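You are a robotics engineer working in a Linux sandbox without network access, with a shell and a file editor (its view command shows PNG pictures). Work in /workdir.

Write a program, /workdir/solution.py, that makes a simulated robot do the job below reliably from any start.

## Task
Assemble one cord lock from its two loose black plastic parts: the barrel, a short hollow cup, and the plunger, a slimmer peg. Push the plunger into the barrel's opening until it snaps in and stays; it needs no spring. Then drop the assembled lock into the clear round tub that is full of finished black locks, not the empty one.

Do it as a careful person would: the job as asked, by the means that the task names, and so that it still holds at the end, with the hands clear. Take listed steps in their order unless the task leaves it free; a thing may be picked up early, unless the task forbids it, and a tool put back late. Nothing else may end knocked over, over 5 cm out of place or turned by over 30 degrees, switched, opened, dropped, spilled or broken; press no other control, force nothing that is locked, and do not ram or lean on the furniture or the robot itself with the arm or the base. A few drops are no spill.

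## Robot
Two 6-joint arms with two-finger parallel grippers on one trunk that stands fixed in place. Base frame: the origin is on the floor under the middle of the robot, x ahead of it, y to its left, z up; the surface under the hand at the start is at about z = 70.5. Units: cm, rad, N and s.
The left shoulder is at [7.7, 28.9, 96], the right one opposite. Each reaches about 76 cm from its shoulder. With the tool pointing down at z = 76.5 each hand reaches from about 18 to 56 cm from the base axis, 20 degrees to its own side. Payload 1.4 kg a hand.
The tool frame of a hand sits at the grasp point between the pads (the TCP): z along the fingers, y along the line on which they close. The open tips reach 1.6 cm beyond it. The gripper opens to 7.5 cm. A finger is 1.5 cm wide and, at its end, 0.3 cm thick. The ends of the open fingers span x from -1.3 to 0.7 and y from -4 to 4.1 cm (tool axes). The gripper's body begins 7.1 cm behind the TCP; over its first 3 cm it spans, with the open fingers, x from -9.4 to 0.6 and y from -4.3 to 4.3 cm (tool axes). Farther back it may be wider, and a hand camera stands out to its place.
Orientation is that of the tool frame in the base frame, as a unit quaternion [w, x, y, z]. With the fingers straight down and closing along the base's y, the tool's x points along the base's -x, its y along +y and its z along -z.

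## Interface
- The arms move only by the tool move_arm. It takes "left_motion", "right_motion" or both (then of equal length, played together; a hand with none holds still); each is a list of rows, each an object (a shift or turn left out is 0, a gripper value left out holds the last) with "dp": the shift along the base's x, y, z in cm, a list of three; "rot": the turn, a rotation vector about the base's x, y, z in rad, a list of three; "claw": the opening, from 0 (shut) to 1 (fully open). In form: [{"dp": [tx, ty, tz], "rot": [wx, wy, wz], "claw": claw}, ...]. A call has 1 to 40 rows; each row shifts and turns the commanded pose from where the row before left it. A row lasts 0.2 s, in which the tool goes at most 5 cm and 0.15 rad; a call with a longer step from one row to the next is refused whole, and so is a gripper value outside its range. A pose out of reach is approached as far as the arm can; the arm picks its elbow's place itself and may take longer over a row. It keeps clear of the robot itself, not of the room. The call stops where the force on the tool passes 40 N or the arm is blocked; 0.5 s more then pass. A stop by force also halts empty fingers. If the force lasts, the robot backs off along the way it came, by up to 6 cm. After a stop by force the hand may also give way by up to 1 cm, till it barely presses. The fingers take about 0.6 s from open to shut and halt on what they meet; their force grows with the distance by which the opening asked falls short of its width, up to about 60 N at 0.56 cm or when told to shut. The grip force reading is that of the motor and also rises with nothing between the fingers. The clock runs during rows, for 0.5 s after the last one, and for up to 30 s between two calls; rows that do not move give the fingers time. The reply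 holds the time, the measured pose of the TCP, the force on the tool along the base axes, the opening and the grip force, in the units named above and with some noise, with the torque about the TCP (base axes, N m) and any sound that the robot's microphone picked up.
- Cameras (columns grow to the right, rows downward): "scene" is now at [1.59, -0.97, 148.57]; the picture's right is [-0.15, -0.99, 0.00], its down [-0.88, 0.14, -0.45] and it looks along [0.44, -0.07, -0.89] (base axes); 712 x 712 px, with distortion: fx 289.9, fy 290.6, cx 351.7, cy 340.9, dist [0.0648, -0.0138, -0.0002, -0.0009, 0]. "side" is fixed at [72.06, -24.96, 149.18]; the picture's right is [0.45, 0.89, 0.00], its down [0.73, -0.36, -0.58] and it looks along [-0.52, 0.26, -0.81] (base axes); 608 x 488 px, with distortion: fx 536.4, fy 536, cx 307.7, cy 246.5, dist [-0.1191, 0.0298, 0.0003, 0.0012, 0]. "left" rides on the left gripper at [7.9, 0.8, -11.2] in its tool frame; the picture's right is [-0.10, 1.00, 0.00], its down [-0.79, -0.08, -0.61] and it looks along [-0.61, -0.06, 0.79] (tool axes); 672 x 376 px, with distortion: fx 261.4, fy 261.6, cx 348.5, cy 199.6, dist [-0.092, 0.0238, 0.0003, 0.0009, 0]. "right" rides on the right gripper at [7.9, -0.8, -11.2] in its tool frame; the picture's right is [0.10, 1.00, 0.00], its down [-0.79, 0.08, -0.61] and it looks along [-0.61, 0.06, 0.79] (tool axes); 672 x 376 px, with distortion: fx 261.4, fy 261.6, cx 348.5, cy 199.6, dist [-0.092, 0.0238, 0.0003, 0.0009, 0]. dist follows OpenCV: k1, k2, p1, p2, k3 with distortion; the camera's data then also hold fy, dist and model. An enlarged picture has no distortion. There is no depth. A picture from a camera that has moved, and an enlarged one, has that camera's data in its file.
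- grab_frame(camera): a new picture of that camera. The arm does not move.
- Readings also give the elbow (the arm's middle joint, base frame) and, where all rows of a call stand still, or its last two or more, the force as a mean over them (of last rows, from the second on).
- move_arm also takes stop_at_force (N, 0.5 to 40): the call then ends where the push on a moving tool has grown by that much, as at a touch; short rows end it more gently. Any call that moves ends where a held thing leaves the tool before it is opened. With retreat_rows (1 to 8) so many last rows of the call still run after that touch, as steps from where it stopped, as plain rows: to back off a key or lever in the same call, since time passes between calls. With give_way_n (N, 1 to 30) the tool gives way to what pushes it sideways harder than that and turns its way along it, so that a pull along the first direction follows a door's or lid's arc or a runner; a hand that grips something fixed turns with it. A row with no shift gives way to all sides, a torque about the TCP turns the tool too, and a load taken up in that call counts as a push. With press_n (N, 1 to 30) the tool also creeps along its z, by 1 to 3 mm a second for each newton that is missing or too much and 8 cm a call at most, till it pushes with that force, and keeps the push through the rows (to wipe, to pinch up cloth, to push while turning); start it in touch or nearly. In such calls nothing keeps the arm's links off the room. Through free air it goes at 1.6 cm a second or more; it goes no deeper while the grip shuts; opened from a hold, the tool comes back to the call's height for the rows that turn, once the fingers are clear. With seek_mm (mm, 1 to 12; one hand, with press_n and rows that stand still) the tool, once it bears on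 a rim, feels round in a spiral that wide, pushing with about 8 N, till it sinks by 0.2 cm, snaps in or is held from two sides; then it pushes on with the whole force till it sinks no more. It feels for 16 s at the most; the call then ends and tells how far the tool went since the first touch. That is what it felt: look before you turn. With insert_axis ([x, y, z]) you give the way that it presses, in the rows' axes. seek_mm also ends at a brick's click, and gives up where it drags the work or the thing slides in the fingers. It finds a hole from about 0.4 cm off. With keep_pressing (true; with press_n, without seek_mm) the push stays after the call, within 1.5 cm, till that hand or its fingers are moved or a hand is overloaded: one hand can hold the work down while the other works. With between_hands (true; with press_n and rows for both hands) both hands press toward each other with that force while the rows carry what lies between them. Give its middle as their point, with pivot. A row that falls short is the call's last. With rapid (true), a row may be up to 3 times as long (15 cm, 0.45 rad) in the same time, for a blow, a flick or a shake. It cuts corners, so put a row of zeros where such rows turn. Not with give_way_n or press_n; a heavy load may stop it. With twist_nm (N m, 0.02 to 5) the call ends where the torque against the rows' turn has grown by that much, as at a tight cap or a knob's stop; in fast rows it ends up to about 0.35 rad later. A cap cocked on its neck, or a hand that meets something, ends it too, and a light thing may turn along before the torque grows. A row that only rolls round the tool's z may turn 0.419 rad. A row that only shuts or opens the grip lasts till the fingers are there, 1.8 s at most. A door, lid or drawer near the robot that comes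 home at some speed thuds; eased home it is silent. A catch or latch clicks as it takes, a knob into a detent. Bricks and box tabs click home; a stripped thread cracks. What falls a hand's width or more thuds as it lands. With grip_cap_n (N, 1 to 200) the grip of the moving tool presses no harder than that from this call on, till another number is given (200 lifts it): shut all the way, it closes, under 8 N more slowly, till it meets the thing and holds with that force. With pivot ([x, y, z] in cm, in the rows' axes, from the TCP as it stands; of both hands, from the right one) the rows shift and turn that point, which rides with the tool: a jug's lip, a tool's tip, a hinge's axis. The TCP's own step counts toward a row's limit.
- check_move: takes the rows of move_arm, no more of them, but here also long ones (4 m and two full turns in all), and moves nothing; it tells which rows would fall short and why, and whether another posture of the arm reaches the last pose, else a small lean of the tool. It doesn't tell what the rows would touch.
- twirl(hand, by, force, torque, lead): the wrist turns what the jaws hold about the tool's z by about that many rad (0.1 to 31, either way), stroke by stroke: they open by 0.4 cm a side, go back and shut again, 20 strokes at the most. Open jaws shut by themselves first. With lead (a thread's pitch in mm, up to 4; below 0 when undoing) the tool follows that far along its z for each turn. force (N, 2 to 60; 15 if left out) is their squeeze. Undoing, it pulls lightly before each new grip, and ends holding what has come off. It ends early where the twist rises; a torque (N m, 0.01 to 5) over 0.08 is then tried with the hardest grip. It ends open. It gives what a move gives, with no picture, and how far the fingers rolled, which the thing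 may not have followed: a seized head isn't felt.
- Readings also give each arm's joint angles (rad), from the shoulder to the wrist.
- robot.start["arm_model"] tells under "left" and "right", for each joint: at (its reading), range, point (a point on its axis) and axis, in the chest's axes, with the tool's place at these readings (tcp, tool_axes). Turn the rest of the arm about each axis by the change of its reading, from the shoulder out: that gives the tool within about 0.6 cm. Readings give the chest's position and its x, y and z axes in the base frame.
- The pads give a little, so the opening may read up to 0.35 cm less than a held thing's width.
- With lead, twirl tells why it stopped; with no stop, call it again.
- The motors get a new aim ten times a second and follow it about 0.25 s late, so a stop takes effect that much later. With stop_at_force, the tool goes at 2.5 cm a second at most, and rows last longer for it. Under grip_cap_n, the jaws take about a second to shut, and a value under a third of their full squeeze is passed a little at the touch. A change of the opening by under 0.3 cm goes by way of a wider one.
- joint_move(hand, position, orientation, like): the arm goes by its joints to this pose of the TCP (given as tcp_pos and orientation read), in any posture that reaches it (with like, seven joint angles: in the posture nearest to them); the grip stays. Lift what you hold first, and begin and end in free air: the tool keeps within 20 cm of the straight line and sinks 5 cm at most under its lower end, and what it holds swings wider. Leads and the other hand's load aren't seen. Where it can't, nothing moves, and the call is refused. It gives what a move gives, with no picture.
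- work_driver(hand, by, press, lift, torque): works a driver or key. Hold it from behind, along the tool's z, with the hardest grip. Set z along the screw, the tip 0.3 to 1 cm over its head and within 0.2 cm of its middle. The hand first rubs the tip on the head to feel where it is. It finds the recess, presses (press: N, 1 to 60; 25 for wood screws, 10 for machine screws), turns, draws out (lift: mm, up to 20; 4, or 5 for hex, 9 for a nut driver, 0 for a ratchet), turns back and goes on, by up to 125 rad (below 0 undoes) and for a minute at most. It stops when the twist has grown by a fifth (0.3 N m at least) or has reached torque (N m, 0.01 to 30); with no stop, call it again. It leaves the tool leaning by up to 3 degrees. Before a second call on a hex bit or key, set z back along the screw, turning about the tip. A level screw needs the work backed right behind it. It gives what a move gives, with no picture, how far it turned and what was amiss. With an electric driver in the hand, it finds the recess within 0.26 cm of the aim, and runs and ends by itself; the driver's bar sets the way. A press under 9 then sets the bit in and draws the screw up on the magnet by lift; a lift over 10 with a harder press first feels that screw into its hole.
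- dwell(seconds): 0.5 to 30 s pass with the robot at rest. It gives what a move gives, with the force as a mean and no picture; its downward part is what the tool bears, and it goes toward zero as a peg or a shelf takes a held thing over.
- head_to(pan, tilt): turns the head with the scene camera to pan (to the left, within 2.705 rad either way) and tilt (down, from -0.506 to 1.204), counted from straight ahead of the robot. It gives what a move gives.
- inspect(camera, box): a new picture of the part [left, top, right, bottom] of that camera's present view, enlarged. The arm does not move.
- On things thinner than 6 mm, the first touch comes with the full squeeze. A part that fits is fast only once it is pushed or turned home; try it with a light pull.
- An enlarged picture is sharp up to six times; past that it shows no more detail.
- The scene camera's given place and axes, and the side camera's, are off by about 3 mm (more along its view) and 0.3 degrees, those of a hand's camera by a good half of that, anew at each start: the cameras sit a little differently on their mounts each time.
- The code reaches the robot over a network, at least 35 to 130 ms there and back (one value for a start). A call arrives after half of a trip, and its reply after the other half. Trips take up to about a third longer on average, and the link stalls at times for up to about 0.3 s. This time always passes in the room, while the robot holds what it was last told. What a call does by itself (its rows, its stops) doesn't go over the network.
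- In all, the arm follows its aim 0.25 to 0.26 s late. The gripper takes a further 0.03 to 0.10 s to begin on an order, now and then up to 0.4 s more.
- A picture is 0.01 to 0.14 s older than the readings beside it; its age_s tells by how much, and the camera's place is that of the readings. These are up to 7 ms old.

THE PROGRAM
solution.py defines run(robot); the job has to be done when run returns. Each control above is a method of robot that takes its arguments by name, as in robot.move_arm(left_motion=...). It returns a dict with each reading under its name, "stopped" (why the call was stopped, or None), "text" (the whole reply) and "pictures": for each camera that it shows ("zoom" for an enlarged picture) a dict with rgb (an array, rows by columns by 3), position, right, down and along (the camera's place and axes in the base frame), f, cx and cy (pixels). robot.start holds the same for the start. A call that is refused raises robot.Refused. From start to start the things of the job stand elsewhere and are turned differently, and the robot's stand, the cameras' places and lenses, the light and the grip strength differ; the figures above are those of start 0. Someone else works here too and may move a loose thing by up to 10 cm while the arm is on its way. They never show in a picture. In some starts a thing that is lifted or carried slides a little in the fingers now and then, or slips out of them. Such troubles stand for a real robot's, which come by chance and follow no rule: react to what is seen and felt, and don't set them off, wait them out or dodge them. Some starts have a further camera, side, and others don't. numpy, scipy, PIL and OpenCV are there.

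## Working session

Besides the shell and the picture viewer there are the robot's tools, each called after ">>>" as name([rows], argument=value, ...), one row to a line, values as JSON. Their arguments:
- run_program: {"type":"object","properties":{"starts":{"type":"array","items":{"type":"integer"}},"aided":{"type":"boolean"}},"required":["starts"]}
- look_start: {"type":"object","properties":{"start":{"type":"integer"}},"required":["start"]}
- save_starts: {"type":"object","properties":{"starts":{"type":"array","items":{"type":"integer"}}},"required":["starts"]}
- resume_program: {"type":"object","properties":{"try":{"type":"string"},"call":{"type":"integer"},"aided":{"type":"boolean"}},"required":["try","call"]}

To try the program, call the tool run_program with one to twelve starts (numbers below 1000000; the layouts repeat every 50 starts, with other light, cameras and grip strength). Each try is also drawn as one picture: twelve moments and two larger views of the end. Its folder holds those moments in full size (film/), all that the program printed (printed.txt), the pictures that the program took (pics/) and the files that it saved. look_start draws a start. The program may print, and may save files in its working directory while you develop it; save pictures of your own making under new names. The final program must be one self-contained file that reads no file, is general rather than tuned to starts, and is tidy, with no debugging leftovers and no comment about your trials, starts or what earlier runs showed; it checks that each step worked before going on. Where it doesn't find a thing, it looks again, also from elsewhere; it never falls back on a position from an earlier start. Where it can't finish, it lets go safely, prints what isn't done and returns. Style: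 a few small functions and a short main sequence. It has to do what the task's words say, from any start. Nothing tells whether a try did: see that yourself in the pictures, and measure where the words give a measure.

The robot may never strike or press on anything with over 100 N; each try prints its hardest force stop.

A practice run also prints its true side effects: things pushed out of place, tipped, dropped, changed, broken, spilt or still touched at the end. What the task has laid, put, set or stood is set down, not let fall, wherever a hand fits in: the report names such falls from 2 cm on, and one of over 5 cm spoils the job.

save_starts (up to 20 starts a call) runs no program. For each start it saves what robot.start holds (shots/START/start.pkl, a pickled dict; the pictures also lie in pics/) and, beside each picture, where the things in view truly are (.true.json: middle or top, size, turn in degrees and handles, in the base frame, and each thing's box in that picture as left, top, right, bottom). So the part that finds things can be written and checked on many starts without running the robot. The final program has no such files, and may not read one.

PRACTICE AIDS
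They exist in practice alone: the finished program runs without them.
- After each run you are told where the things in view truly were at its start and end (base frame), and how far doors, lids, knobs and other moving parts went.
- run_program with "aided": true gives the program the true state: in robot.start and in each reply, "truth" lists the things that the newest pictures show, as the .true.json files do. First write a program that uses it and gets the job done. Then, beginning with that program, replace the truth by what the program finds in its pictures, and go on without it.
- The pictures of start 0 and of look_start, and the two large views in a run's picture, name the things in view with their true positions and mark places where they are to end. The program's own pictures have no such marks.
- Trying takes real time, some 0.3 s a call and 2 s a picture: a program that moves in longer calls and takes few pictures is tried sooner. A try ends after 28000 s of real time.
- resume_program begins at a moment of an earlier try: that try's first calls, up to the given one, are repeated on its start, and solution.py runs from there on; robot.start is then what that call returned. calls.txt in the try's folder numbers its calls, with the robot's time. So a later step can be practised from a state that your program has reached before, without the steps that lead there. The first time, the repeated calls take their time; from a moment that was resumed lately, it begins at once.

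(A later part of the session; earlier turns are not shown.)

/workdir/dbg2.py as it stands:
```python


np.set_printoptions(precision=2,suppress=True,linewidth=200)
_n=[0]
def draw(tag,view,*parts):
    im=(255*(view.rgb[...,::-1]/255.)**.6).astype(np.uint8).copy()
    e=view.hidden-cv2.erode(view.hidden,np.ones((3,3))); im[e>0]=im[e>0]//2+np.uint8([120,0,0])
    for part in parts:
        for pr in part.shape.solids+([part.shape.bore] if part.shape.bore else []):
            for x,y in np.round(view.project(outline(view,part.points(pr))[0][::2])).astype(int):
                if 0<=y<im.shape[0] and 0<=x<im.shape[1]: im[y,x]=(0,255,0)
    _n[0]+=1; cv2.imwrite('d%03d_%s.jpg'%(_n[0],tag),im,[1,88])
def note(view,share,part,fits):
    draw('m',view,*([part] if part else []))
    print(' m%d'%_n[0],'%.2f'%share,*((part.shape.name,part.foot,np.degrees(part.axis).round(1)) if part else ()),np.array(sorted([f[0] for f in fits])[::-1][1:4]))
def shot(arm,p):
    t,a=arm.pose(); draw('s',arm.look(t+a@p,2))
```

View /workdir/v/a.png

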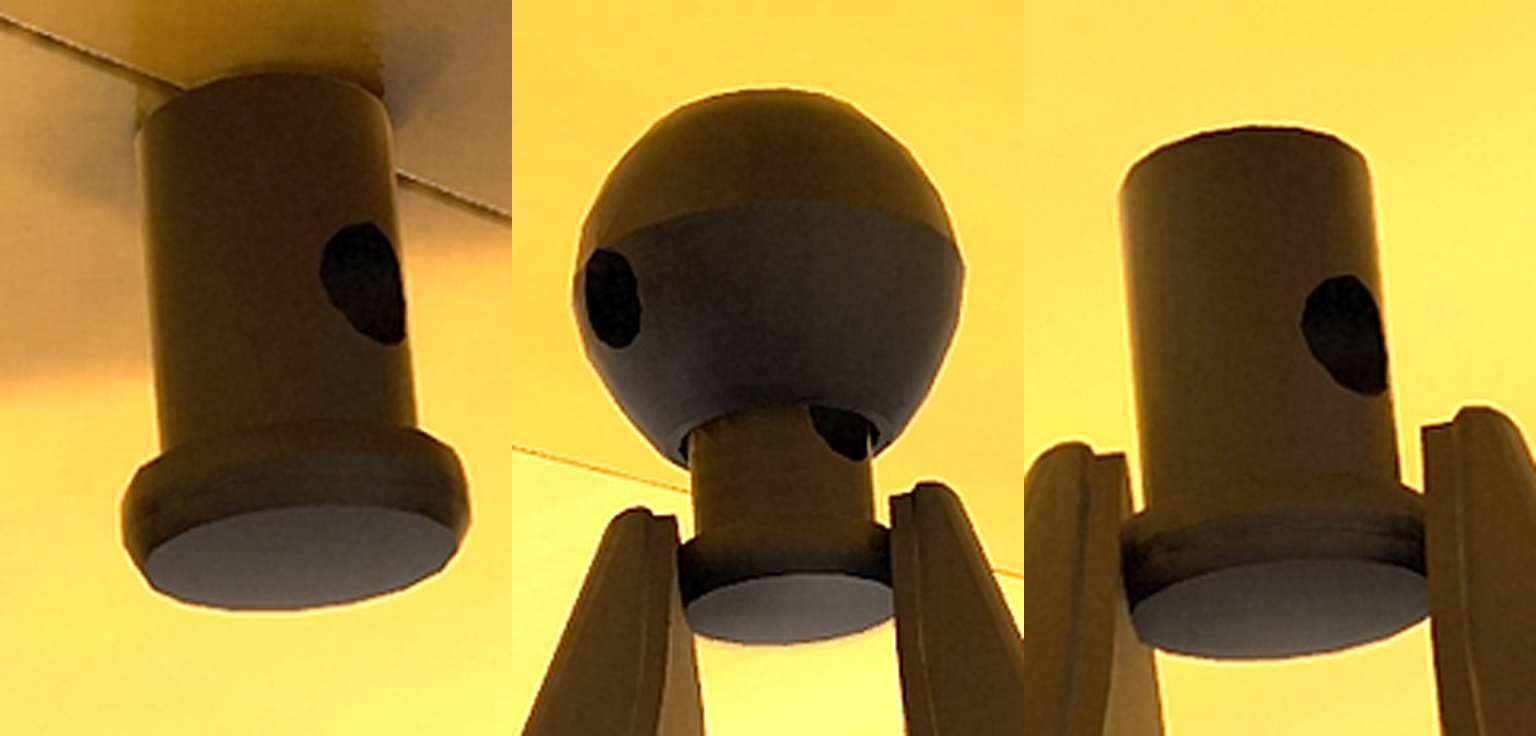

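```bash
cd /workdir; ls; cat mk.sh; wc -l main.py; cat main.py
```

```text
__pycache__
an1.py
an2.py
an3.py
body.py
body_snap.py
core.py
crop.py
dbg.py
dbg2.py
fit0.py
fit1.py
kin.py
layouts.json
lib0.py
lib1.py
main.py
mk.sh
mont.py
pics
rch.py
runs
shots
solution.py
start0
summ.py
sv.py
tile.py
tips.py
v
#!/bin/sh
if [ "$1" = final ]; then grep -v '#dbg' main.py > solution.py; else cat main.py dbg2.py $1 > solution.py; fi
python3 -m py_compile solution.py
632 main.py
"""Assembles one cord lock and puts it into the tub of finished locks.

The head camera finds the things. The left hand's camera then measures each part by fitting its outline, and steers
the grip, the way into the bore and the check of the snap. Lengths are in cm, angles in rad, forces in N.
"""
from collections import namedtuple

import cv2
import numpy as np
from scipy.ndimage import map_coordinates
from scipy.spatial.transform import Rotation

UP = np.array([0.0, 0.0, 1.0])
TABLE = 70.5
TUB_RADIUS, TUB_RIM, TUB_FILL = 6.8, TABLE + 6.6, TABLE + 5.0
CELL = 0.15  # grid of the table's chart

JOINTS = [0, 1, 3, 4, 5, 6]  # the joints that move
STIFFNESS = np.array([8000, 8000, 8000, 1050, 1000, 1000])  # N cm / rad
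FINGERTIP = np.array([0.55, 0.0, 1.6])  # the fingers' corner on the camera's side, in tool axes
TILTS = (0.7, 0.75, 0.8, 0.85, 0.9)  # outward tilts of the tool: its camera then sees the parts from the side

# Both parts are bodies of revolution, made of convex solids given as (radius, height) pairs.
Shape = namedtuple("Shape", "name solids bore")
LENGTH = 1.5  # of either part
SEAT = 0.69  # how deep the plunger sits once it has snapped in
GRIP_HEIGHT = 0.95  # of the fingers' corner above the plunger's tip
LEAN = 0.35  # of the plunger while its edge is hooked into the bore
BALL = [(.527, 0), (.719, .193), (.831, .467), (.907, .74), (.856, .994), (.674, 1.328), (.507, LENGTH)]
SHAFT, HEAD = [(.37, 0), (.4, .04), (.4, 1.3)], [(.525, 1.24), (.546, 1.37), (.495, LENGTH)]
BARREL = Shape("barrel", [BALL], [(.459, LENGTH)])
PLUNGER = Shape("plunger", [SHAFT, HEAD], None)


class Setback(Exception):
    """A step did not work out."""


# ---------------------------------------------------------------- geometry

def unit(v):
    return np.asarray(v, float) / np.linalg.norm(v)


def turn(vector):
    return cv2.Rodrigues(np.asarray(vector, float))[0]


def rotvec(matrix):
    return Rotation.from_matrix(matrix).as_rotvec()


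def swing(a, b):
    """The shortest turn that takes direction a to direction b."""
    normal = np.cross(a, b) + 1e-12
    return turn(unit(normal) * np.arctan2(np.linalg.norm(normal), np.dot(a, b)))


def heading(yaw):
    return np.array([np.cos(yaw), np.sin(yaw), 0.0])


def attitude(yaw, tilt):
    """Tool axes with the fingers tilted from straight down toward this heading, closing across it."""
    return turn([0, 0, yaw]) @ turn([0, -tilt, 0]) @ np.diag([-1.0, 1.0, -1.0])


def apart(a, b):
    return np.hypot(*(a - b)[:2])


class Part(namedtuple("Part", "shape foot axis")):
    """A shape with the middle of its lower end and its direction."""

    def at(self, height):
        return self.foot + height * self.axis

    def placed(self, origin, axes):
        return Part(self.shape, origin + axes @ self.foot, axes @ self.axis)

    def relative(self, origin, axes):
        return Part(self.shape, axes.T @ (self.foot - origin), axes.T @ self.axis)

    def points(self, profile):
        angles = np.linspace(0, 2 * np.pi, 40, endpoint=False)
        rings = [np.c_[r * np.cos(angles), r * np.sin(angles), np.full(40, h)] for r, h in profile]
        return self.foot + np.vstack(rings) @ swing(UP, self.axis).T


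# ---------------------------------------------------------------- pictures

class View:
    """A picture with its camera; `hidden` marks the pixels that are known to show something else."""

    def __init__(self, picture):
        self.rgb = picture["rgb"]
        self.eye = np.array(picture["position"], float)
        self.axes = Rotation.from_matrix(np.transpose([picture[k] for k in ("right", "down", "along")])).as_matrix()
        self.f, self.centre = picture["f"], np.array([picture["cx"], picture["cy"]])
        self.dist = picture.get("dist", [0, 0])
        self.light = cv2.GaussianBlur(np.sqrt(self.rgb[..., 0] + np.float32(4)), (0, 0), 1.0)
        self.hidden = np.zeros(self.light.shape, np.uint8)

    def changed(self, **fields):
        other = View.__new__(View)
        other.__dict__.update(self.__dict__, **fields)
        return other

    def project(self, points):
        v = (points - self.eye) @ self.axes
        xy = v[..., :2] / v[..., 2:]
        r2 = (xy ** 2).sum(-1, keepdims=True)
        return xy * (1 + self.dist[0] * r2 + self.dist[1] * r2 ** 2) * self.f + self.centre

    def ray(self, uv):
        """The direction through a pixel of an enlarged picture, with depth 1."""
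        return self.axes @ np.append((uv - self.centre) / self.f, 1.0)

    def depth(self, point):
        return (point - self.eye) @ self.axes[:, 2]

    def hull(self, points):
        return points[cv2.convexHull(self.project(points).astype(np.float32), returnPoints=False)[:, 0]]

    def mask(self, solids):
        mask = np.zeros(self.light.shape, np.uint8)
        for points in solids:
            cv2.fillConvexPoly(mask, np.int32(self.project(self.hull(points)) * 16), 1, shift=4)
        return mask

    def silhouette(self, part):
        return self.mask([part.points(profile) for profile in part.shape.solids])

    def without(self, part):
        return self.changed(hidden=self.hidden | cv2.dilate(self.silhouette(part), np.ones((7, 7))))


def enlarge(robot, camera, lens, point, zoom):
    size = np.array(lens.rgb.shape[1::-1])
    half = size / zoom / 2
    uv = np.clip(lens.project(point), half, size - half)
    return View(robot.inspect(camera=camera, box=np.r_[uv - half, uv + half].clip(0).tolist())["pictures"]["zoom"])


def peaks(score, least, spacing):
    """The places (row, column) where the score is highest, in falling order."""
    score = score.copy()
    while score.max() > least:
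        row, column = np.unravel_index(score.argmax(), score.shape)
        yield row, column
        cv2.circle(score, (column, row), int(spacing), -1, -1)


# ---------------------------------------------------------------- measuring a part by its outline

def outline(view, points):
    """Evenly spaced points of a convex solid's outline, with their outward normals in the picture."""
    points = view.hull(points)
    points = np.vstack([points, points[:1]])
    sides = np.diff(view.project(points), axis=0)
    lengths = np.linalg.norm(sides, axis=1)
    ends = np.r_[0, np.cumsum(lengths)]
    along = np.arange(0, ends[-1], 2.5)
    k = np.searchsorted(ends, along, side="right") - 1
    share = ((along - ends[k]) / lengths[k])[:, None]
    return points[k] * (1 - share) + points[k + 1] * share, np.c_[sides[k, 1], -sides[k, 0]] / lengths[k, None]


def edges(view, uv, normals, reach):
    """Where along each normal the picture brightens most, and how strongly."""
    steps = np.arange(-reach - 0.5, reach + 0.6, 0.5)
    spots = uv[:, None] + steps[:, None] * normals[:, None]
    values = map_coordinates(view.light, [spots[..., 1], spots[..., 0]], order=1, mode="nearest")
    rise, steps = values[:, 2:] - values[:, :-2], steps[1:-1]
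    k = np.argmax(rise * (1 - 0.5 * (steps / reach) ** 2), axis=1).clip(1, len(steps) - 2)
    a, b, c = (rise[np.arange(len(k)), k + d] for d in (-1, 0, 1))
    return steps[k] + 0.5 * np.clip(0.5 * (a - c) / np.minimum(a - 2 * b + c, -1e-6), -1, 1), b


def misfit(view, part, reach, with_bore):
    """For the visible points of the outline: how they shift with the part, how far off the edges lie, which count."""
    inside = cv2.erode(view.silhouette(part), np.ones((5, 5)))
    contours = [(solid, 0.3, view.hidden | inside) for solid in part.shape.solids]
    if with_bore and part.shape.bore and part.axis @ unit(view.eye - part.foot) > 0.15:
        contours.append((part.shape.bore, 0.08, view.hidden))
    results = []
    for profile, least, hidden in contours:
        points, normals = outline(view, part.points(profile))
        uv = view.project(points)
        seen = map_coordinates(hidden, uv.T[::-1], order=0, cval=1) == 0
        points, normals, uv = points[seen], normals[seen], uv[seen]
        miss, strength = edges(view, uv, normals, reach)
        nudges = [*np.eye(3)] + [np.cross(d, points - part.foot) for d in np.eye(3)]
        slopes = [((view.project(points + 0.01 * d) - uv) * normals).sum(1) * 100 for d in nudges]
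        results.append((np.transpose(slopes), miss, strength > least))
    return [np.concatenate(column) for column in zip(*results)]


def fit(view, guess, sway=0.1):
    """Fits a part's outline to the picture's edges: (share of the outline that was found, part)."""
    part, prior = guess, np.diag([2.0] * 3 + [4 / sway] * 3)
    for scale in (1, 1, .7, .5, .35, .25, .2, .15, .15):
        reach = max(2.0, 0.2 * scale * view.f / view.depth(part.foot))
        slopes, miss, clear = misfit(view, part, reach, with_bore=scale < 1)
        pull = prior @ np.r_[guess.foot - part.foot, np.cross(part.axis, guess.axis)]
        change = np.zeros(6)
        for _ in range(5):
            weight = clear / (1 + ((miss - slopes @ change) / (0.4 + 3 * scale ** 2)) ** 2)
            change = np.linalg.solve(slopes.T * weight @ slopes + prior ** 2, slopes.T * weight @ miss + prior @ pull)
        part = Part(part.shape, part.foot + change[:3].clip(-1, 1), turn(change[3:]) @ part.axis)
    return np.sum(clear & (np.abs(miss) < 1.6)) / max(len(miss), 40), part


def matches(view, guess, slack):
    """Slides a part's silhouette over the picture, by up to slack: the parts at the places that are darkest for it."""
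    depth, uv = view.depth(guess.foot), view.project(guess.foot)
    shrink = min(1.0, 24 * depth / view.f)
    light = np.log(np.where(view.hidden, np.median(view.light), view.light))
    light = cv2.resize(light, None, fx=shrink, fy=shrink, interpolation=cv2.INTER_AREA)
    stamp = view.changed(f=view.f * shrink, centre=(view.centre - uv) * shrink + 70, light=np.zeros((141, 141)))
    inside = stamp.silhouette(guess)
    ring = cv2.dilate(inside, np.ones((7, 7))) - inside
    score = cv2.filter2D(light, -1, np.float32(ring / ring.sum() - inside / inside.sum()))
    rows, columns = np.indices(score.shape)
    pixels = stamp.f / depth
    score[np.hypot(columns - uv[0] * shrink, rows - uv[1] * shrink) > slack * pixels] = 0
    for row, column in peaks(score, max(0.06, 0.5 * score.max()), pixels):
        yield guess._replace(foot=view.eye + depth * view.ray((np.array([column, row]) + 0.5) / shrink - 0.5))


def measure(view, guesses, slack, sway=0.1):
    """The part that fits the picture best, from one or more guesses of how it stands; None if none fits."""
    fits = [fit(view, start, sway) for guess in guesses for start in matches(view, guess, slack)]
    share, part = max(fits, key=lambda result: result[0], default=(0, None))
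    note(view, share, part, fits)  #dbg
    return part if share > 0.7 else None


# ---------------------------------------------------------------- the look from the head

def chart(view, height):
    """The picture spread out on a level plane: (places, colours)."""
    x, y = np.meshgrid(np.arange(18, 84, CELL), np.arange(-42, 44, CELL), indexing="ij")
    places = np.dstack([x, y, np.full_like(x, height)])
    uv = view.project(places).astype(np.float32)
    return places, cv2.remap(view.rgb.astype(np.float32), uv, None, cv2.INTER_LINEAR, borderMode=cv2.BORDER_REPLICATE)


def ring_mean(image, inner, outer, sector=None):
    n = int(outer / CELL) + 1
    x, y = np.mgrid[-n:n + 1, -n:n + 1] * CELL
    kernel = (np.hypot(x, y) >= inner) & (np.hypot(x, y) <= outer)
    if sector is not None:
        kernel &= np.arctan2(y, x) // (np.pi / 4) % 8 == sector
    return cv2.filter2D(image, -1, np.float32(kernel / kernel.sum()))


def find_tubs(view):
    """The middles of the clear tubs' rims: (all of them, those with black contents)."""
    places, colours = chart(view, TUB_RIM)
    pale = np.uint8(np.clip(150 * colours[..., 2] / (colours[..., 0] + 8), 0, 255))
    ridge = np.clip((np.float32(pale) - cv2.medianBlur(pale, 13)) / 9, -1, 1)
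    rims = list(peaks(ring_mean(ridge, TUB_RADIUS - 0.15, TUB_RADIUS + 0.15), 0.42, 10 / CELL))
    dark = ring_mean(colours[..., 0], 0, 3) < 0.45 * np.median(colours[..., 0])
    return [places[at] for at in rims], [places[at] for at in rims if dark[at]]


def find_spots(view, tubs):
    """The small black things on the table, the plainest first: (those as wide as a barrel, the slimmer ones)."""
    places, colours = chart(view, TABLE + LENGTH / 2)
    red, green, blue = cv2.split(colours)
    yellow = cv2.blur((green - blue) / (red + 8), (5, 5))
    wood = cv2.morphologyEx(np.uint8(yellow > 0.7 * np.median(yellow)), cv2.MORPH_OPEN, np.ones((9, 9)))
    contour = max(cv2.findContours(wood, cv2.RETR_EXTERNAL, cv2.CHAIN_APPROX_SIMPLE)[0], key=cv2.contourArea)
    table = cv2.fillConvexPoly(np.zeros_like(wood), cv2.convexHull(contour), 1)
    light = np.log(np.maximum(red, 0.2 * np.median(red)))
    core, flank = ring_mean(light, 0, 0.4), ring_mean(light, 0.55, 0.85)
    around = np.sort([ring_mean(light, 1.4, 2.0, sector) for sector in range(8)], axis=0)[1]
    wide, slim = [], []
    for at in peaks((around - (2 * core + flank) / 3) * table, 0.3, 1.5 / CELL):
        if all(apart(places[at], tub) > TUB_RADIUS + 1 for tub in tubs) and core[at] < np.median(light) - 0.8:
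            (wide if flank[at] - core[at] < 0.3 * (around[at] - core[at]) else slim).append(places[at])
            print("spot", places[at], "core %.2f flank %.2f around %.2f" % tuple(np.array([core[at], flank[at], around[at]]) - np.median(light)))  #dbg
    return wide, slim


def overview(robot):
    lens = View(robot.grab_frame(camera="scene")["pictures"]["scene"])
    return enlarge(robot, "scene", lens, np.array([48.0, 2.0, TABLE]), 800 / lens.f)


# ---------------------------------------------------------------- the arm

class Arm:
    """One arm: its readings, its model, its camera and what it holds (a Part in tool axes)."""

    def __init__(self, robot, side):
        self.robot, self.side, self.reply = robot, side, robot.start
        model, chest = robot.start["arm_model"][side], np.array(robot.start["chest position"])
        self.zero, self.range = np.array(model["at"])[JOINTS], np.array(model["range"])[JOINTS]
        self.pivots = np.array(model["point"])[JOINTS] + chest
        self.hinges = [unit(model["axis"][j]) for j in JOINTS]
        self.rest = model["tcp"] + chest, Rotation.from_matrix(np.transpose(model["tool_axes"])).as_matrix()
        self.aim = tcp, axes = self.pose()
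        self.lens = View(robot.start["pictures"][side])
        self.mount = axes.T @ (self.lens.eye - tcp), axes.T @ self.lens.axes
        self.tip, self.skew, self.lag, self.held = FINGERTIP, np.eye(3), 0.4 * UP, None
< truncated lines 343-356 >
...f.hinges, angles - self.zero):
            pivots.append(rot @ pivot + shift)
            hinges.append(rot @ hinge)
            rot = rot @ turn(hinge * angle)
            shift = pivots[-1] - rot @ pivot
        tcp = rot @ self.rest[0] + shift
        return tcp, rot @ self.rest[1], np.vstack([np.cross(hinges, tcp - pivots).T, np.transpose(hinges)])

    def solve(self, tcp, axes, margin=0.0):
        """The joint angles for a pose, or None if it is out of reach."""
        angles = self.zero
        for _ in range(40):
            at, rot, jacobian = self.forward(angles)
            error = np.r_[tcp - at, 20 * rotvec(axes @ rot.T)]
            if np.linalg.norm(error) < 1e-3:
                return angles
            jacobian[3:] *= 20
            step = np.linalg.solve(jacobian.T @ jacobian + 0.05 * np.eye(6), jacobian.T @ error)
            angles = angles + step * min(1, 0.4 / np.abs(step).max())
            angles = np.clip(angles, self.range[:, 0] + margin, self.range[:, 1] - margin)
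        return None

    def move(self, *poses, claw=None, step=3.0, wait=1):
        """Sends the tool along straight lines through the poses (place, axes)."""
        rows = []
        for tcp, axes in poses:
            shift, spin = tcp - self.aim[0], rotvec(axes @ self.aim[1].T)
            count = int(max(np.linalg.norm(shift) / step, np.linalg.norm(spin) / min(0.12, 0.2 * step))) + 1
            rows += [{"dp": (shift / count).tolist(), "rot": (spin / count).tolist()} for _ in range(count)]
            self.aim = tcp, axes
        rows += [{"dp": [0, 0, 0]} for _ in range(wait)]
        if claw is not None:
            rows[0]["claw"] = claw
        for first in range(0, len(rows), 40):
            self.reply = self.robot.move_arm(**{f"{self.side}_motion": rows[first:first + 40]})
            if self.reply["stopped"]:
                self.aim = self.pose()
                raise Setback(f"the arm stopped: {self.reply['stopped']}")

    def rise(self, height, **options):
        tcp, axes = self.aim
        self.move((np.r_[tcp[:2], self.pose()[0][2] + height], axes), **options)

    def lower(self, tcp, axes):
        """Comes down on a pose from above, so that the joints' friction leaves the same lag as the time before."""
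        self.move((tcp - self.lag + 2.5 * UP, axes), (tcp - self.lag + 2.2 * UP, axes), step=1.5, wait=0)
        self.move((tcp - self.lag, axes), step=0.7)
        self.lag = self.lag + 0.8 * (self.pose()[0] - tcp)

    def look(self, point, zoom):
        """An enlarged picture round a point, with the tool's pose and with the fingers marked as hidden."""
        tcp, axes = self.pose()
        lens = self.lens.changed(eye=tcp + axes @ self.mount[0], axes=axes @ self.mount[1])
        view = enlarge(self.robot, self.side, lens, point, zoom)
        axes = view.axes @ self.mount[1].T
        view.tool = view.eye - axes @ self.mount[0], axes
        gap = self.read("gripper_width") / 2
        finger = np.array([[x, gap + y, z] for x, y, z in [
            (.05, -.1, .12), (.05, .45, .12), (-1.3, -.1, .12), (-1.3, .45, .12),
            (.1, -.1, -6), (.1, 2.2, -6), (-6, -.1, -6), (-6, 2.2, -6)]])
        view.hidden = view.mask([view.tool[0] + (self.tip + finger * [1, side, 1]) @ axes.T for side in (1, -1)])
        return view


def fingertip_ray(view, corner):
    """The direction in which the camera sees the end of the finger that should lie at this corner."""
    left, top = np.int32(view.project(corner)) - [40, 30]
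    patch = view.light[top:top + 70, left:left + 80]
    dark = patch < (np.percentile(patch, 3) + np.percentile(patch, 70)) / 2
    labels = cv2.connectedComponents(dark.astype(np.uint8))[1]
    finger = labels == np.bincount(labels[-1], dark[-1]).argmax()
    end = np.flatnonzero(finger.any(1))[0]
    return unit(view.ray(np.array([left + np.nonzero(finger[end:end + 7])[1].mean(), top + end - 0.5])))


def find_fingertips(arm):
    """Measures, over bare table, where the open fingers' corners lie as the hand's camera sees them."""
    for place in ([36, 38], [42, 44], [38, 30]):
        arm.move((np.r_[place, TABLE + 16], attitude(0, 0.2)), claw=1.0, step=4, wait=2)
        view = arm.look(arm.pose()[0] + arm.pose()[1] @ FINGERTIP, 3.5)
        tcp, axes = view.tool
        rows, sides = [], []
        for side in (1, -1):
            corner = tcp + axes @ (FINGERTIP + [0, side * (arm.read("gripper_width") / 2 + 0.16), 0])
            ray = fingertip_ray(view, corner)
            rows.extend(np.eye(3) - np.outer(ray, ray))
            sides.extend(rows[-3:] @ (view.eye - corner))
        shift = np.linalg.lstsq(rows, sides, rcond=None)[0]
        print("tip", axes.T @ shift, np.abs(rows @ shift - sides).max())  #dbg
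        if np.linalg.norm(shift) < 0.55 and np.abs(rows @ shift - sides).max() < 0.03:
            arm.tip = FINGERTIP + axes.T @ shift
            return


def leaned(axes, side=1):
    """Tool axes rolled so that an upright thing in the fingers leans toward the side given by the tool's y."""
    return turn(LEAN * side * unit(np.cross(UP, axes[:, 1]))) @ axes


def stance(arm, spot, tilt, tubs):
    """Tool axes of this tilt in which the hand can work at a spot and keeps clear of the tubs, or None."""
    for swerve in (0, .3, -.3, .6, -.6, .9, -.9):
        yaw = arm.bearing(spot) + swerve
        axes, ahead = attitude(yaw, tilt) @ arm.skew, heading(yaw)
        poses = [(spot + shift - axes @ arm.tip, axes) for shift in (2 * ahead, -ahead, 8 * UP)]
        poses.append((spot + UP - leaned(axes) @ arm.tip, leaned(axes)))
        clear = all(apart(tub, spot - back * ahead) > TUB_RADIUS + 3.5 for tub in tubs for back in (8, 12, 16))
        if clear and all(arm.solve(*pose, margin=0.12) is not None for pose in poses):
            return axes
    return None


def least_tilt(arm, spots, tubs):
    for tilt in TILTS:
        if all(stance(arm, spot, tilt, tubs) is not None for spot in spots):
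            return tilt
    raise Setback("a part is out of reach")


def travel(arm, tcp, axes, tubs, **options):
    """Goes to a pose along a level way that passes over the tubs in between."""
    here = arm.aim[0]
    way = [point - back * pose[:, 2] for point, pose in ((here, arm.aim[1]), (tcp, axes)) for back in (0, 16)]
    way += [a + share * (b - a) for a, b in zip(way[:2], way[2:]) for share in (.25, .5, .75)]
    near = any(apart(point, tub) < TUB_RADIUS + 5 for point in way for tub in tubs)
    height = max(here[2], tcp[2], TUB_RIM + 5.5 if near else 0)
    arm.move((np.r_[here[:2], height], arm.aim[1]), (np.r_[tcp[:2], height], axes), (tcp, axes), **options)


def park(arm):
    """Takes the hand out of the head camera's view of the table."""
    side = np.sign(arm.pivots[0, 1])
    tcp, axes = arm.aim
    above = np.r_[tcp[:2], max(tcp[2], TUB_RIM + 7)], axes
    arm.move(above, (np.array([22, 50 * side, TABLE + 28]), attitude(0.9 * side, 0.1)), step=4)


# ---------------------------------------------------------------- the steps

def take_plunger(arm, spot, barrel_spot, tubs):
    """Grips the standing plunger by its head and lifts it."""
    tilt = least_tilt(arm, [spot], tubs)
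    axes = stance(arm, spot, tilt, tubs)
    travel(arm, spot + 2 * UP - axes @ (arm.tip + [0, 0, 4]), axes, tubs, claw=1.0)
    guess = Part(PLUNGER, spot - LENGTH / 2 * UP, UP)
    plunger = measure(arm.look(spot, 3), [guess], slack=3)
    if plunger is None:
        raise Setback("the plunger does not stand where it was seen")
    arm.skew = axes.T @ swing(UP, plunger.axis) @ axes
    tilt = least_tilt(arm, [spot, barrel_spot], tubs)
    axes = stance(arm, spot, tilt, tubs)
    arm.move(claw=0.33)
    for clearance in (1.3,) + (0,) * 7:
        arm.lower(plunger.at(GRIP_HEIGHT + clearance) - axes @ arm.tip, axes)
        view = arm.look(plunger.at(0.9), 5.5)
        plunger = measure(view, [plunger], slack=1.2)
        if plunger is None:
            raise Setback("the plunger has gone from under the fingers")
        error = view.tool[0] + view.tool[1] @ arm.tip - plunger.at(GRIP_HEIGHT)
        print("grip error", error, "lag", arm.lag, "tilt", tilt)  #dbg
        if np.hypot(*error[:2]) < 0.16 and abs(error[2]) < 0.11:
            break
    else:
        raise Setback("the fingers do not come to rest at the plunger's head")
    arm.move(claw=0, wait=6)
    arm.held = plunger.relative(*view.tool)
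    arm.rise(3.5, step=1)
    check_grip(arm)
    return tilt


def check_grip(arm, view=None):
    """Measures anew how the part sits in the fingers."""
    if arm.read("gripper_width") < 0.4:
        arm.held = None
        raise Setback("the fingers are empty")
    view = view or arm.look(arm.held.placed(*arm.pose()).at(0.7), 5.5)
    part = measure(view, [arm.held.placed(*view.tool)], slack=0.8)
    if part is None:
        raise Setback("the part has turned in the fingers")
    arm.held = part.relative(*view.tool)
    print("held", arm.held.foot, arm.held.axis, "width", arm.read("gripper_width"))  #dbg


def carrying(arm, point, axes):
    """The tool's pose that puts the held part's foot at a point."""
    return point - axes @ arm.held.foot, axes


def sight_barrel(arm, barrel, slack, axes=(), zoom=4.5):
    """Measures the barrel past the held plunger: (barrel or None, plunger, view)."""
    view = arm.look(barrel.at(LENGTH), zoom)
    plunger = arm.held.placed(*view.tool)
    guesses = [barrel] + [Part(BARREL, barrel.at(0.75) - 0.75 * axis, axis) for axis in axes]
    return measure(view.without(plunger), guesses, slack, sway=0.3 if axes else 0.1), plunger, view


def depth_in(barrel, plunger):
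    """How deep the plunger's tip lies in the barrel, and how far beside its axis."""
    offset = plunger.foot - barrel.at(LENGTH)
    result = -offset @ barrel.axis, np.linalg.norm(np.cross(offset, barrel.axis))
    print("depth %.3f beside %.3f" % result, "angle %.1f" % np.degrees(np.arccos(barrel.axis @ plunger.axis)))  #dbg
    return result


def enter(arm, barrel, upright):
    """Hooks the leaning plunger's edge into the bore and draws it sideways, which centres the loose barrel on it."""
    axes, side, up = leaned(upright), unit(upright[:, 1] * [1, 1, 0]), barrel.axis
    for clearance in (1.0,) + (0,) * 7:
        arm.lower(*carrying(arm, barrel.at(LENGTH + 0.5 + clearance) - 0.38 * side, axes))
        barrel, plunger, view = sight_barrel(arm, barrel, slack=1.2)
        if barrel is None:
            raise Setback("the barrel has gone from under the plunger")
        check_grip(arm, view.without(barrel))
        error = arm.held.placed(*view.tool).foot - (barrel.at(LENGTH + 0.5) - 0.38 * side)
        across = error @ np.cross(side, UP)
        print("entry error across %.3f side %.3f up %.3f" % (across, error @ side, error[2]), "lag", arm.lag)  #dbg
        if abs(across) < 0.09 and abs(error @ side) < 0.15 and abs(error[2]) < 0.15:
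            break
    else:
        raise Setback("the plunger does not come to rest over the bore")
    start = arm.aim[0] + axes @ arm.held.foot - error
    end = start - 0.9 * up + 0.9 * side
    arm.move(carrying(arm, start - 0.45 * up, axes), carrying(arm, end, axes), step=0.25)
    hooked, plunger, _ = sight_barrel(arm, barrel, slack=1.2, axes=[unit(up + LEAN * side)])
    if hooked is None or not is_inside(hooked, plunger, 0.1):
        return None
    arm.move(carrying(arm, end - 0.15 * up - 0.2 * side, upright), step=0.25)
    barrel, plunger, _ = sight_barrel(arm, barrel._replace(foot=barrel.foot + 0.4 * side), slack=1.2)
    return barrel if barrel is not None and is_inside(barrel, plunger, 0.25) else None


def is_inside(barrel, plunger, least):
    depth, beside = depth_in(barrel, plunger)
    return depth > least and beside < 0.3


def press(arm, force, up):
    """Pushes the held part straight down and eases off again: each joint's aim is set ahead by what it will give."""
    pose = arm.aim
    angles = arm.solve(*pose)
    if angles is None:
        raise Setback("the barrel is out of reach")
    load = -np.r_[up, np.cross(pose[1] @ arm.held.foot, up)]
    give = arm.forward(angles)[2].T @ load / STIFFNESS
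    arm.move(*[arm.forward(angles + share * force * give)[:2] for share in (.25, .5, .75, 1)], step=0.4, wait=2)
    print("pressed", arm.read("wrist_force"), arm.reply["text"].split("\n")[0][:200], [k for k in arm.reply if k not in arm.robot.start])  #dbg
    arm.move(*[arm.forward(angles + share * force * give)[:2] for share in (.5, 0)], step=0.8)


def assemble(arm, spot, tilt, tubs):
    """Puts the held plunger into the barrel at this spot, snaps it in and lifts the lock."""
    axes = stance(arm, spot, tilt, tubs)
    if axes is None:
        raise Setback("the barrel is out of reach with this grip")
    travel(arm, *carrying(arm, spot + 3.5 * UP, axes), tubs)
    check_grip(arm)
    barrel = sight_barrel(arm, Part(BARREL, spot - LENGTH / 2 * UP, UP), slack=3, zoom=3)[0]
    for _ in range(4):
        if barrel is None:
            raise Setback("the barrel does not stand where it was seen")
        upright = swing(axes @ arm.held.axis, barrel.axis) @ axes
        entered = enter(arm, barrel, upright)
        for force in (10, 16, 24) if entered else ():
            press(arm, force, barrel.axis)
            entered, plunger, _ = sight_barrel(arm, entered, slack=1.2)
            if entered is None or depth_in(entered, plunger)[0] > SEAT - 0.05:
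                break
        arm.rise(3, step=1)
        lifted, plunger, _ = sight_barrel(arm, Part(BARREL, arm.held.at(SEAT - LENGTH), arm.held.axis).placed(*arm.pose()), slack=0.5)
        if lifted is not None and is_inside(lifted, plunger, SEAT - 0.07):
            return
        check_grip(arm)
        barrel = sight_barrel(arm, barrel, slack=2, zoom=3)[0]
    raise Setback("the plunger does not snap in")


def deliver(arm, tub, tubs):
    """Carries the lock over the tub, lowers it onto the finished locks and lets go."""
    bottom = arm.held.at(SEAT - LENGTH)
    spot = np.r_[tub[:2], TUB_FILL + 2]
    axes = stance(arm, spot, least_tilt(arm, [spot], []), [])
    travel(arm, tub + 2.5 * UP - axes @ bottom, axes, tubs)
    full = find_tubs(overview(arm.robot))
    print("tubs again", full)  #dbg
    arm.move((np.r_[tub[:2], TUB_FILL] - axes @ bottom, axes), step=1)
    shot(arm, bottom)  #dbg
    arm.move(claw=0.4, wait=4)
    shot(arm, bottom)  #dbg
    arm.held = None
    arm.rise(6, step=2)


def run(robot):
    arm, idle = Arm(robot, "left"), Arm(robot, "right")
    park(idle)
    park(arm)
    robot.head_to(pan=0, tilt=1.05)
    view = overview(robot)
    tubs, full = find_tubs(view)
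    wide, slim = find_spots(view, tubs)
    print(tubs, full, wide, slim)  #dbg
    find_fingertips(arm)
    try:
        tilt = take_plunger(arm, slim[0], wide[0], tubs)
        assemble(arm, wide[0], tilt, tubs)
        deliver(arm, full[0], tubs)
        print("DONE")
    except Setback as why:
        print("SETBACK", why)
    park(arm)
    overview(robot)  #dbg
```

```bash
cd /workdir; cat dbg2.py; cat crop.py; cat tile.py; cat layouts.json | head -c 3000; ls runs
```

```text
np.set_printoptions(precision=2,suppress=True,linewidth=200)
_n=[0]
def draw(tag,view,*parts):
    im=(255*(view.rgb[...,::-1]/255.)**.6).astype(np.uint8).copy()
    e=view.hidden-cv2.erode(view.hidden,np.ones((3,3))); im[e>0]=im[e>0]//2+np.uint8([120,0,0])
    for part in parts:
        for pr in part.shape.solids+([part.shape.bore] if part.shape.bore else []):
            for x,y in np.round(view.project(outline(view,part.points(pr))[0][::2])).astype(int):
                if 0<=y<im.shape[0] and 0<=x<im.shape[1]: im[y,x]=(0,255,0)
    _n[0]+=1; cv2.imwrite('d%03d_%s.jpg'%(_n[0],tag),im,[1,88])
def note(view,share,part,fits):
    draw('m',view,*([part] if part else []))
    print(' m%d'%_n[0],'%.2f'%share,*((part.shape.name,part.foot,np.degrees(part.axis).round(1)) if part else ()),np.array(sorted([f[0] for f in fits])[::-1][1:4]))
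def shot(arm,p):
    t,a=arm.pose(); draw('s',arm.look(t+a@p,2))
import sys,cv2,numpy as np,os
out,cols=sys.argv[1],int(sys.argv[2]); ims=[]
for f in sys.argv[3:]:
    im=cv2.imread(f); h,w=im.shape[:2]; im=im[:, w//2-120:w//2+120].copy()
    cv2.putText(im,os.path.basename(f)[:-4],(4,14),0,.5,(0,255,0),1); ims.append(im)
h=max(i.shape[0] for i in ims); w=240; rows=(len(ims)+cols-1)//cols
M=np.zeros((rows*h,cols*w,3),np.uint8)
for k,im in enumerate(ims): M[k//cols*h:k//cols*h+im.shape[0],k%cols*w:k%cols*w+w]=im
cv2.imwrite(out,M)
import sys, cv2, numpy as np, os
def tile(files,out,cols=2,gamma=1.0,scale=1.0):
    ims=[]
    for f in files:
        im=cv2.imread(f)
        if gamma!=1: im=(255*(im/255.)**gamma).astype(np.uint8)
        if scale!=1: im=cv2.resize(im,None,fx=scale,fy=scale,interpolation=cv2.INTER_AREA)
        cv2.putText(im,os.path.basename(f)[:-4],(4,14),0,.5,(0,255,0),1); ims.append(im)
    h=max(i.shape[0] for i in ims); w=max(i.shape[1] for i in ims)
    rows=(len(ims)+cols-1)//cols
    M=np.zeros((rows*h,cols*w,3),np.uint8)
    for k,im in enumerate(ims): M[k//cols*h:k//cols*h+im.shape[0],k%cols*w:k%cols*w+im.shape[1]]=im
    cv2.imwrite(out,M)
if __name__=='__main__':
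    tile(sys.argv[5:],sys.argv[1],int(sys.argv[2]),float(sys.argv[3]),float(sys.argv[4]))
{"0": {"B": [37.7, 8.3], "P": [54.5, 0.0], "U": [35.5, -17.6]}, "1": {"B": [66.6, 3.7], "P": [64.5, -5.0], "U": [41.3, -19.6]}, "2": {"B": [43.3, 19.8], "P": [64.5, 5.0], "U": [40.0, -8.5]}, "4": {"B": [36.3, 8.5], "P": [54.5, 0.0], "U": [31.3, -12.5]}, "5": {"B": [47.0, 4.2], "P": [54.5, -5.0], "U": [31.4, -17.3]}, "6": {"B": [52.2, 9.8], "P": [64.5, 0.0], "U": [45.5, -18.9]}, "7": {"B": [46.5, 16.9], "P": [59.5, -5.0], "U": [38.7, -21.6]}, "8": {"B": [55.1, 14.3], "P": [64.5, 0.0], "U": [39.1, -15.5]}, "9": {"B": [36.0, 9.6], "P": [59.5, -5.0], "U": [38.6, -12.1]}, "10": {"B": [46.5, 2.6], "P": [54.5, 0.0], "U": [37.2, -10.6]}, "11": {"B": [51.2, 7.7], "P": [59.5, 0.0], "U": [37.9, -16.4]}, "12": {"B": [34.3, 6.9], "P": [59.5, 0.0], "U": [35.0, -11.9]}, "13": {"B": [53.2, 26.4], "P": [59.5, 5.0], "U": [39.7, -10.4]}, "14": {"B": [55.9, 10.3], "P": [54.5, 5.0], "U": [36.8, -11.6]}, "15": {"B": [55.2, 2.4], "P": [59.5, 0.0], "U": [46.2, -16.1]}, "16": {"B": [44.7, -7.4], "P": [59.5, -5.0], "U": [40.6, -25.1]}, "17": {"B": [42.4, 20.0], "P": [59.5, 0.0], "U": [45.8, -20.7]}, "18": {"B": [50.8, 5.6], "P": [64.5, 5.0], "U": [45.9, -10.3]}, "19": {"B": [33.2, 17.6], "P": [54.5, 0.0], "U": [31.6, -13.7]}, "20": {"B": [60.2, 8.4], "P": [59.5, 0.0], "U": [39.1, -9.5]}, "21": {"B": [38.1, 10.9], "P": [54.5, -5.0], "U": [40.0, -15.7]}, "22": {"B": [59.8, 0.0], "P": [59.5, -5.0], "U": [38.0, -24.3]}, "23": {"B": [51.6, 7.4], "P": [59.5, -5.0], "U": [42.5, -14.5]}, "24": {"B": [44.4, 19.3], "P": [64.5, 0.0], "U": [42.6, -16.3]}, "25": {"B": [61.2, 9.1], "P": [59.5, -5.0], "U": [38.1, -11.5]}, "26": {"B": [48.7, 2.5], "P": [59.5, 0.0], "U": [37.8, -9.2]}, "27": {"B": [55.4, 1.5], "P": [64.5, 0.0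], "U": [42.8, -10.9]}, "28": {"B": [38.1, 3.6], "P": [59.5, 0.0], "U": [43.7, -10.0]}, "29": {"B": [44.0, 4.3], "P": [54.5, 0.0], "U": [38.8, -17.1]}, "30": {"B": [47.1, 4.1], "P": [59.5, 5.0], "U": [40.4, -10.7]}, "31": {"B": [48.1, 4.9], "P": [59.5, 0.0], "U": [36.1, -14.9]}, "32": {"B": [53.3, 5.0], "P": [59.5, 0.0], "U": [43.9, -20.0]}, "33": {"B": [50.9, 8.6], "P": [59.5, 0.0], "U": [41.5, -10.1]}, "34": {"B": [47.7, 15.4], "P": [54.5, 0.0], "U": [30.8, -4.8]}, "35": {"B": [41.9, 15.2], "P": [59.5, 0.0], "U": [35.6, 0.2]}, "36": {"B": [44.3, 20.6], "P": [59.5, 5.0], "U": [43.2, -5.5]}, "37": {"B": [65.2, 15.0], "P": [64.5, 0.0], "U": [50.4, -18.0]}, "38": {"B": [56.5, 7.3], "P": [59.5, -5.0], "U": [41.7, -24.4]}, "39": {"B": [60.4, 10.7], "P": [59.5, 0.0], "U": [37.9, -12.1]}}003_start0
004_start0
005_start0
006_start13
006_start63
007_start0
007_start4
008_start0
008_start4
009_start4
010_start4
011_start4
012_start4
013_start4
014_start1
014_start14
014_start22
014_start3
014_start35
014_start37
014_start66
014_start78
014_start89
015_start1
015_start4
016_start1
016_start4
```

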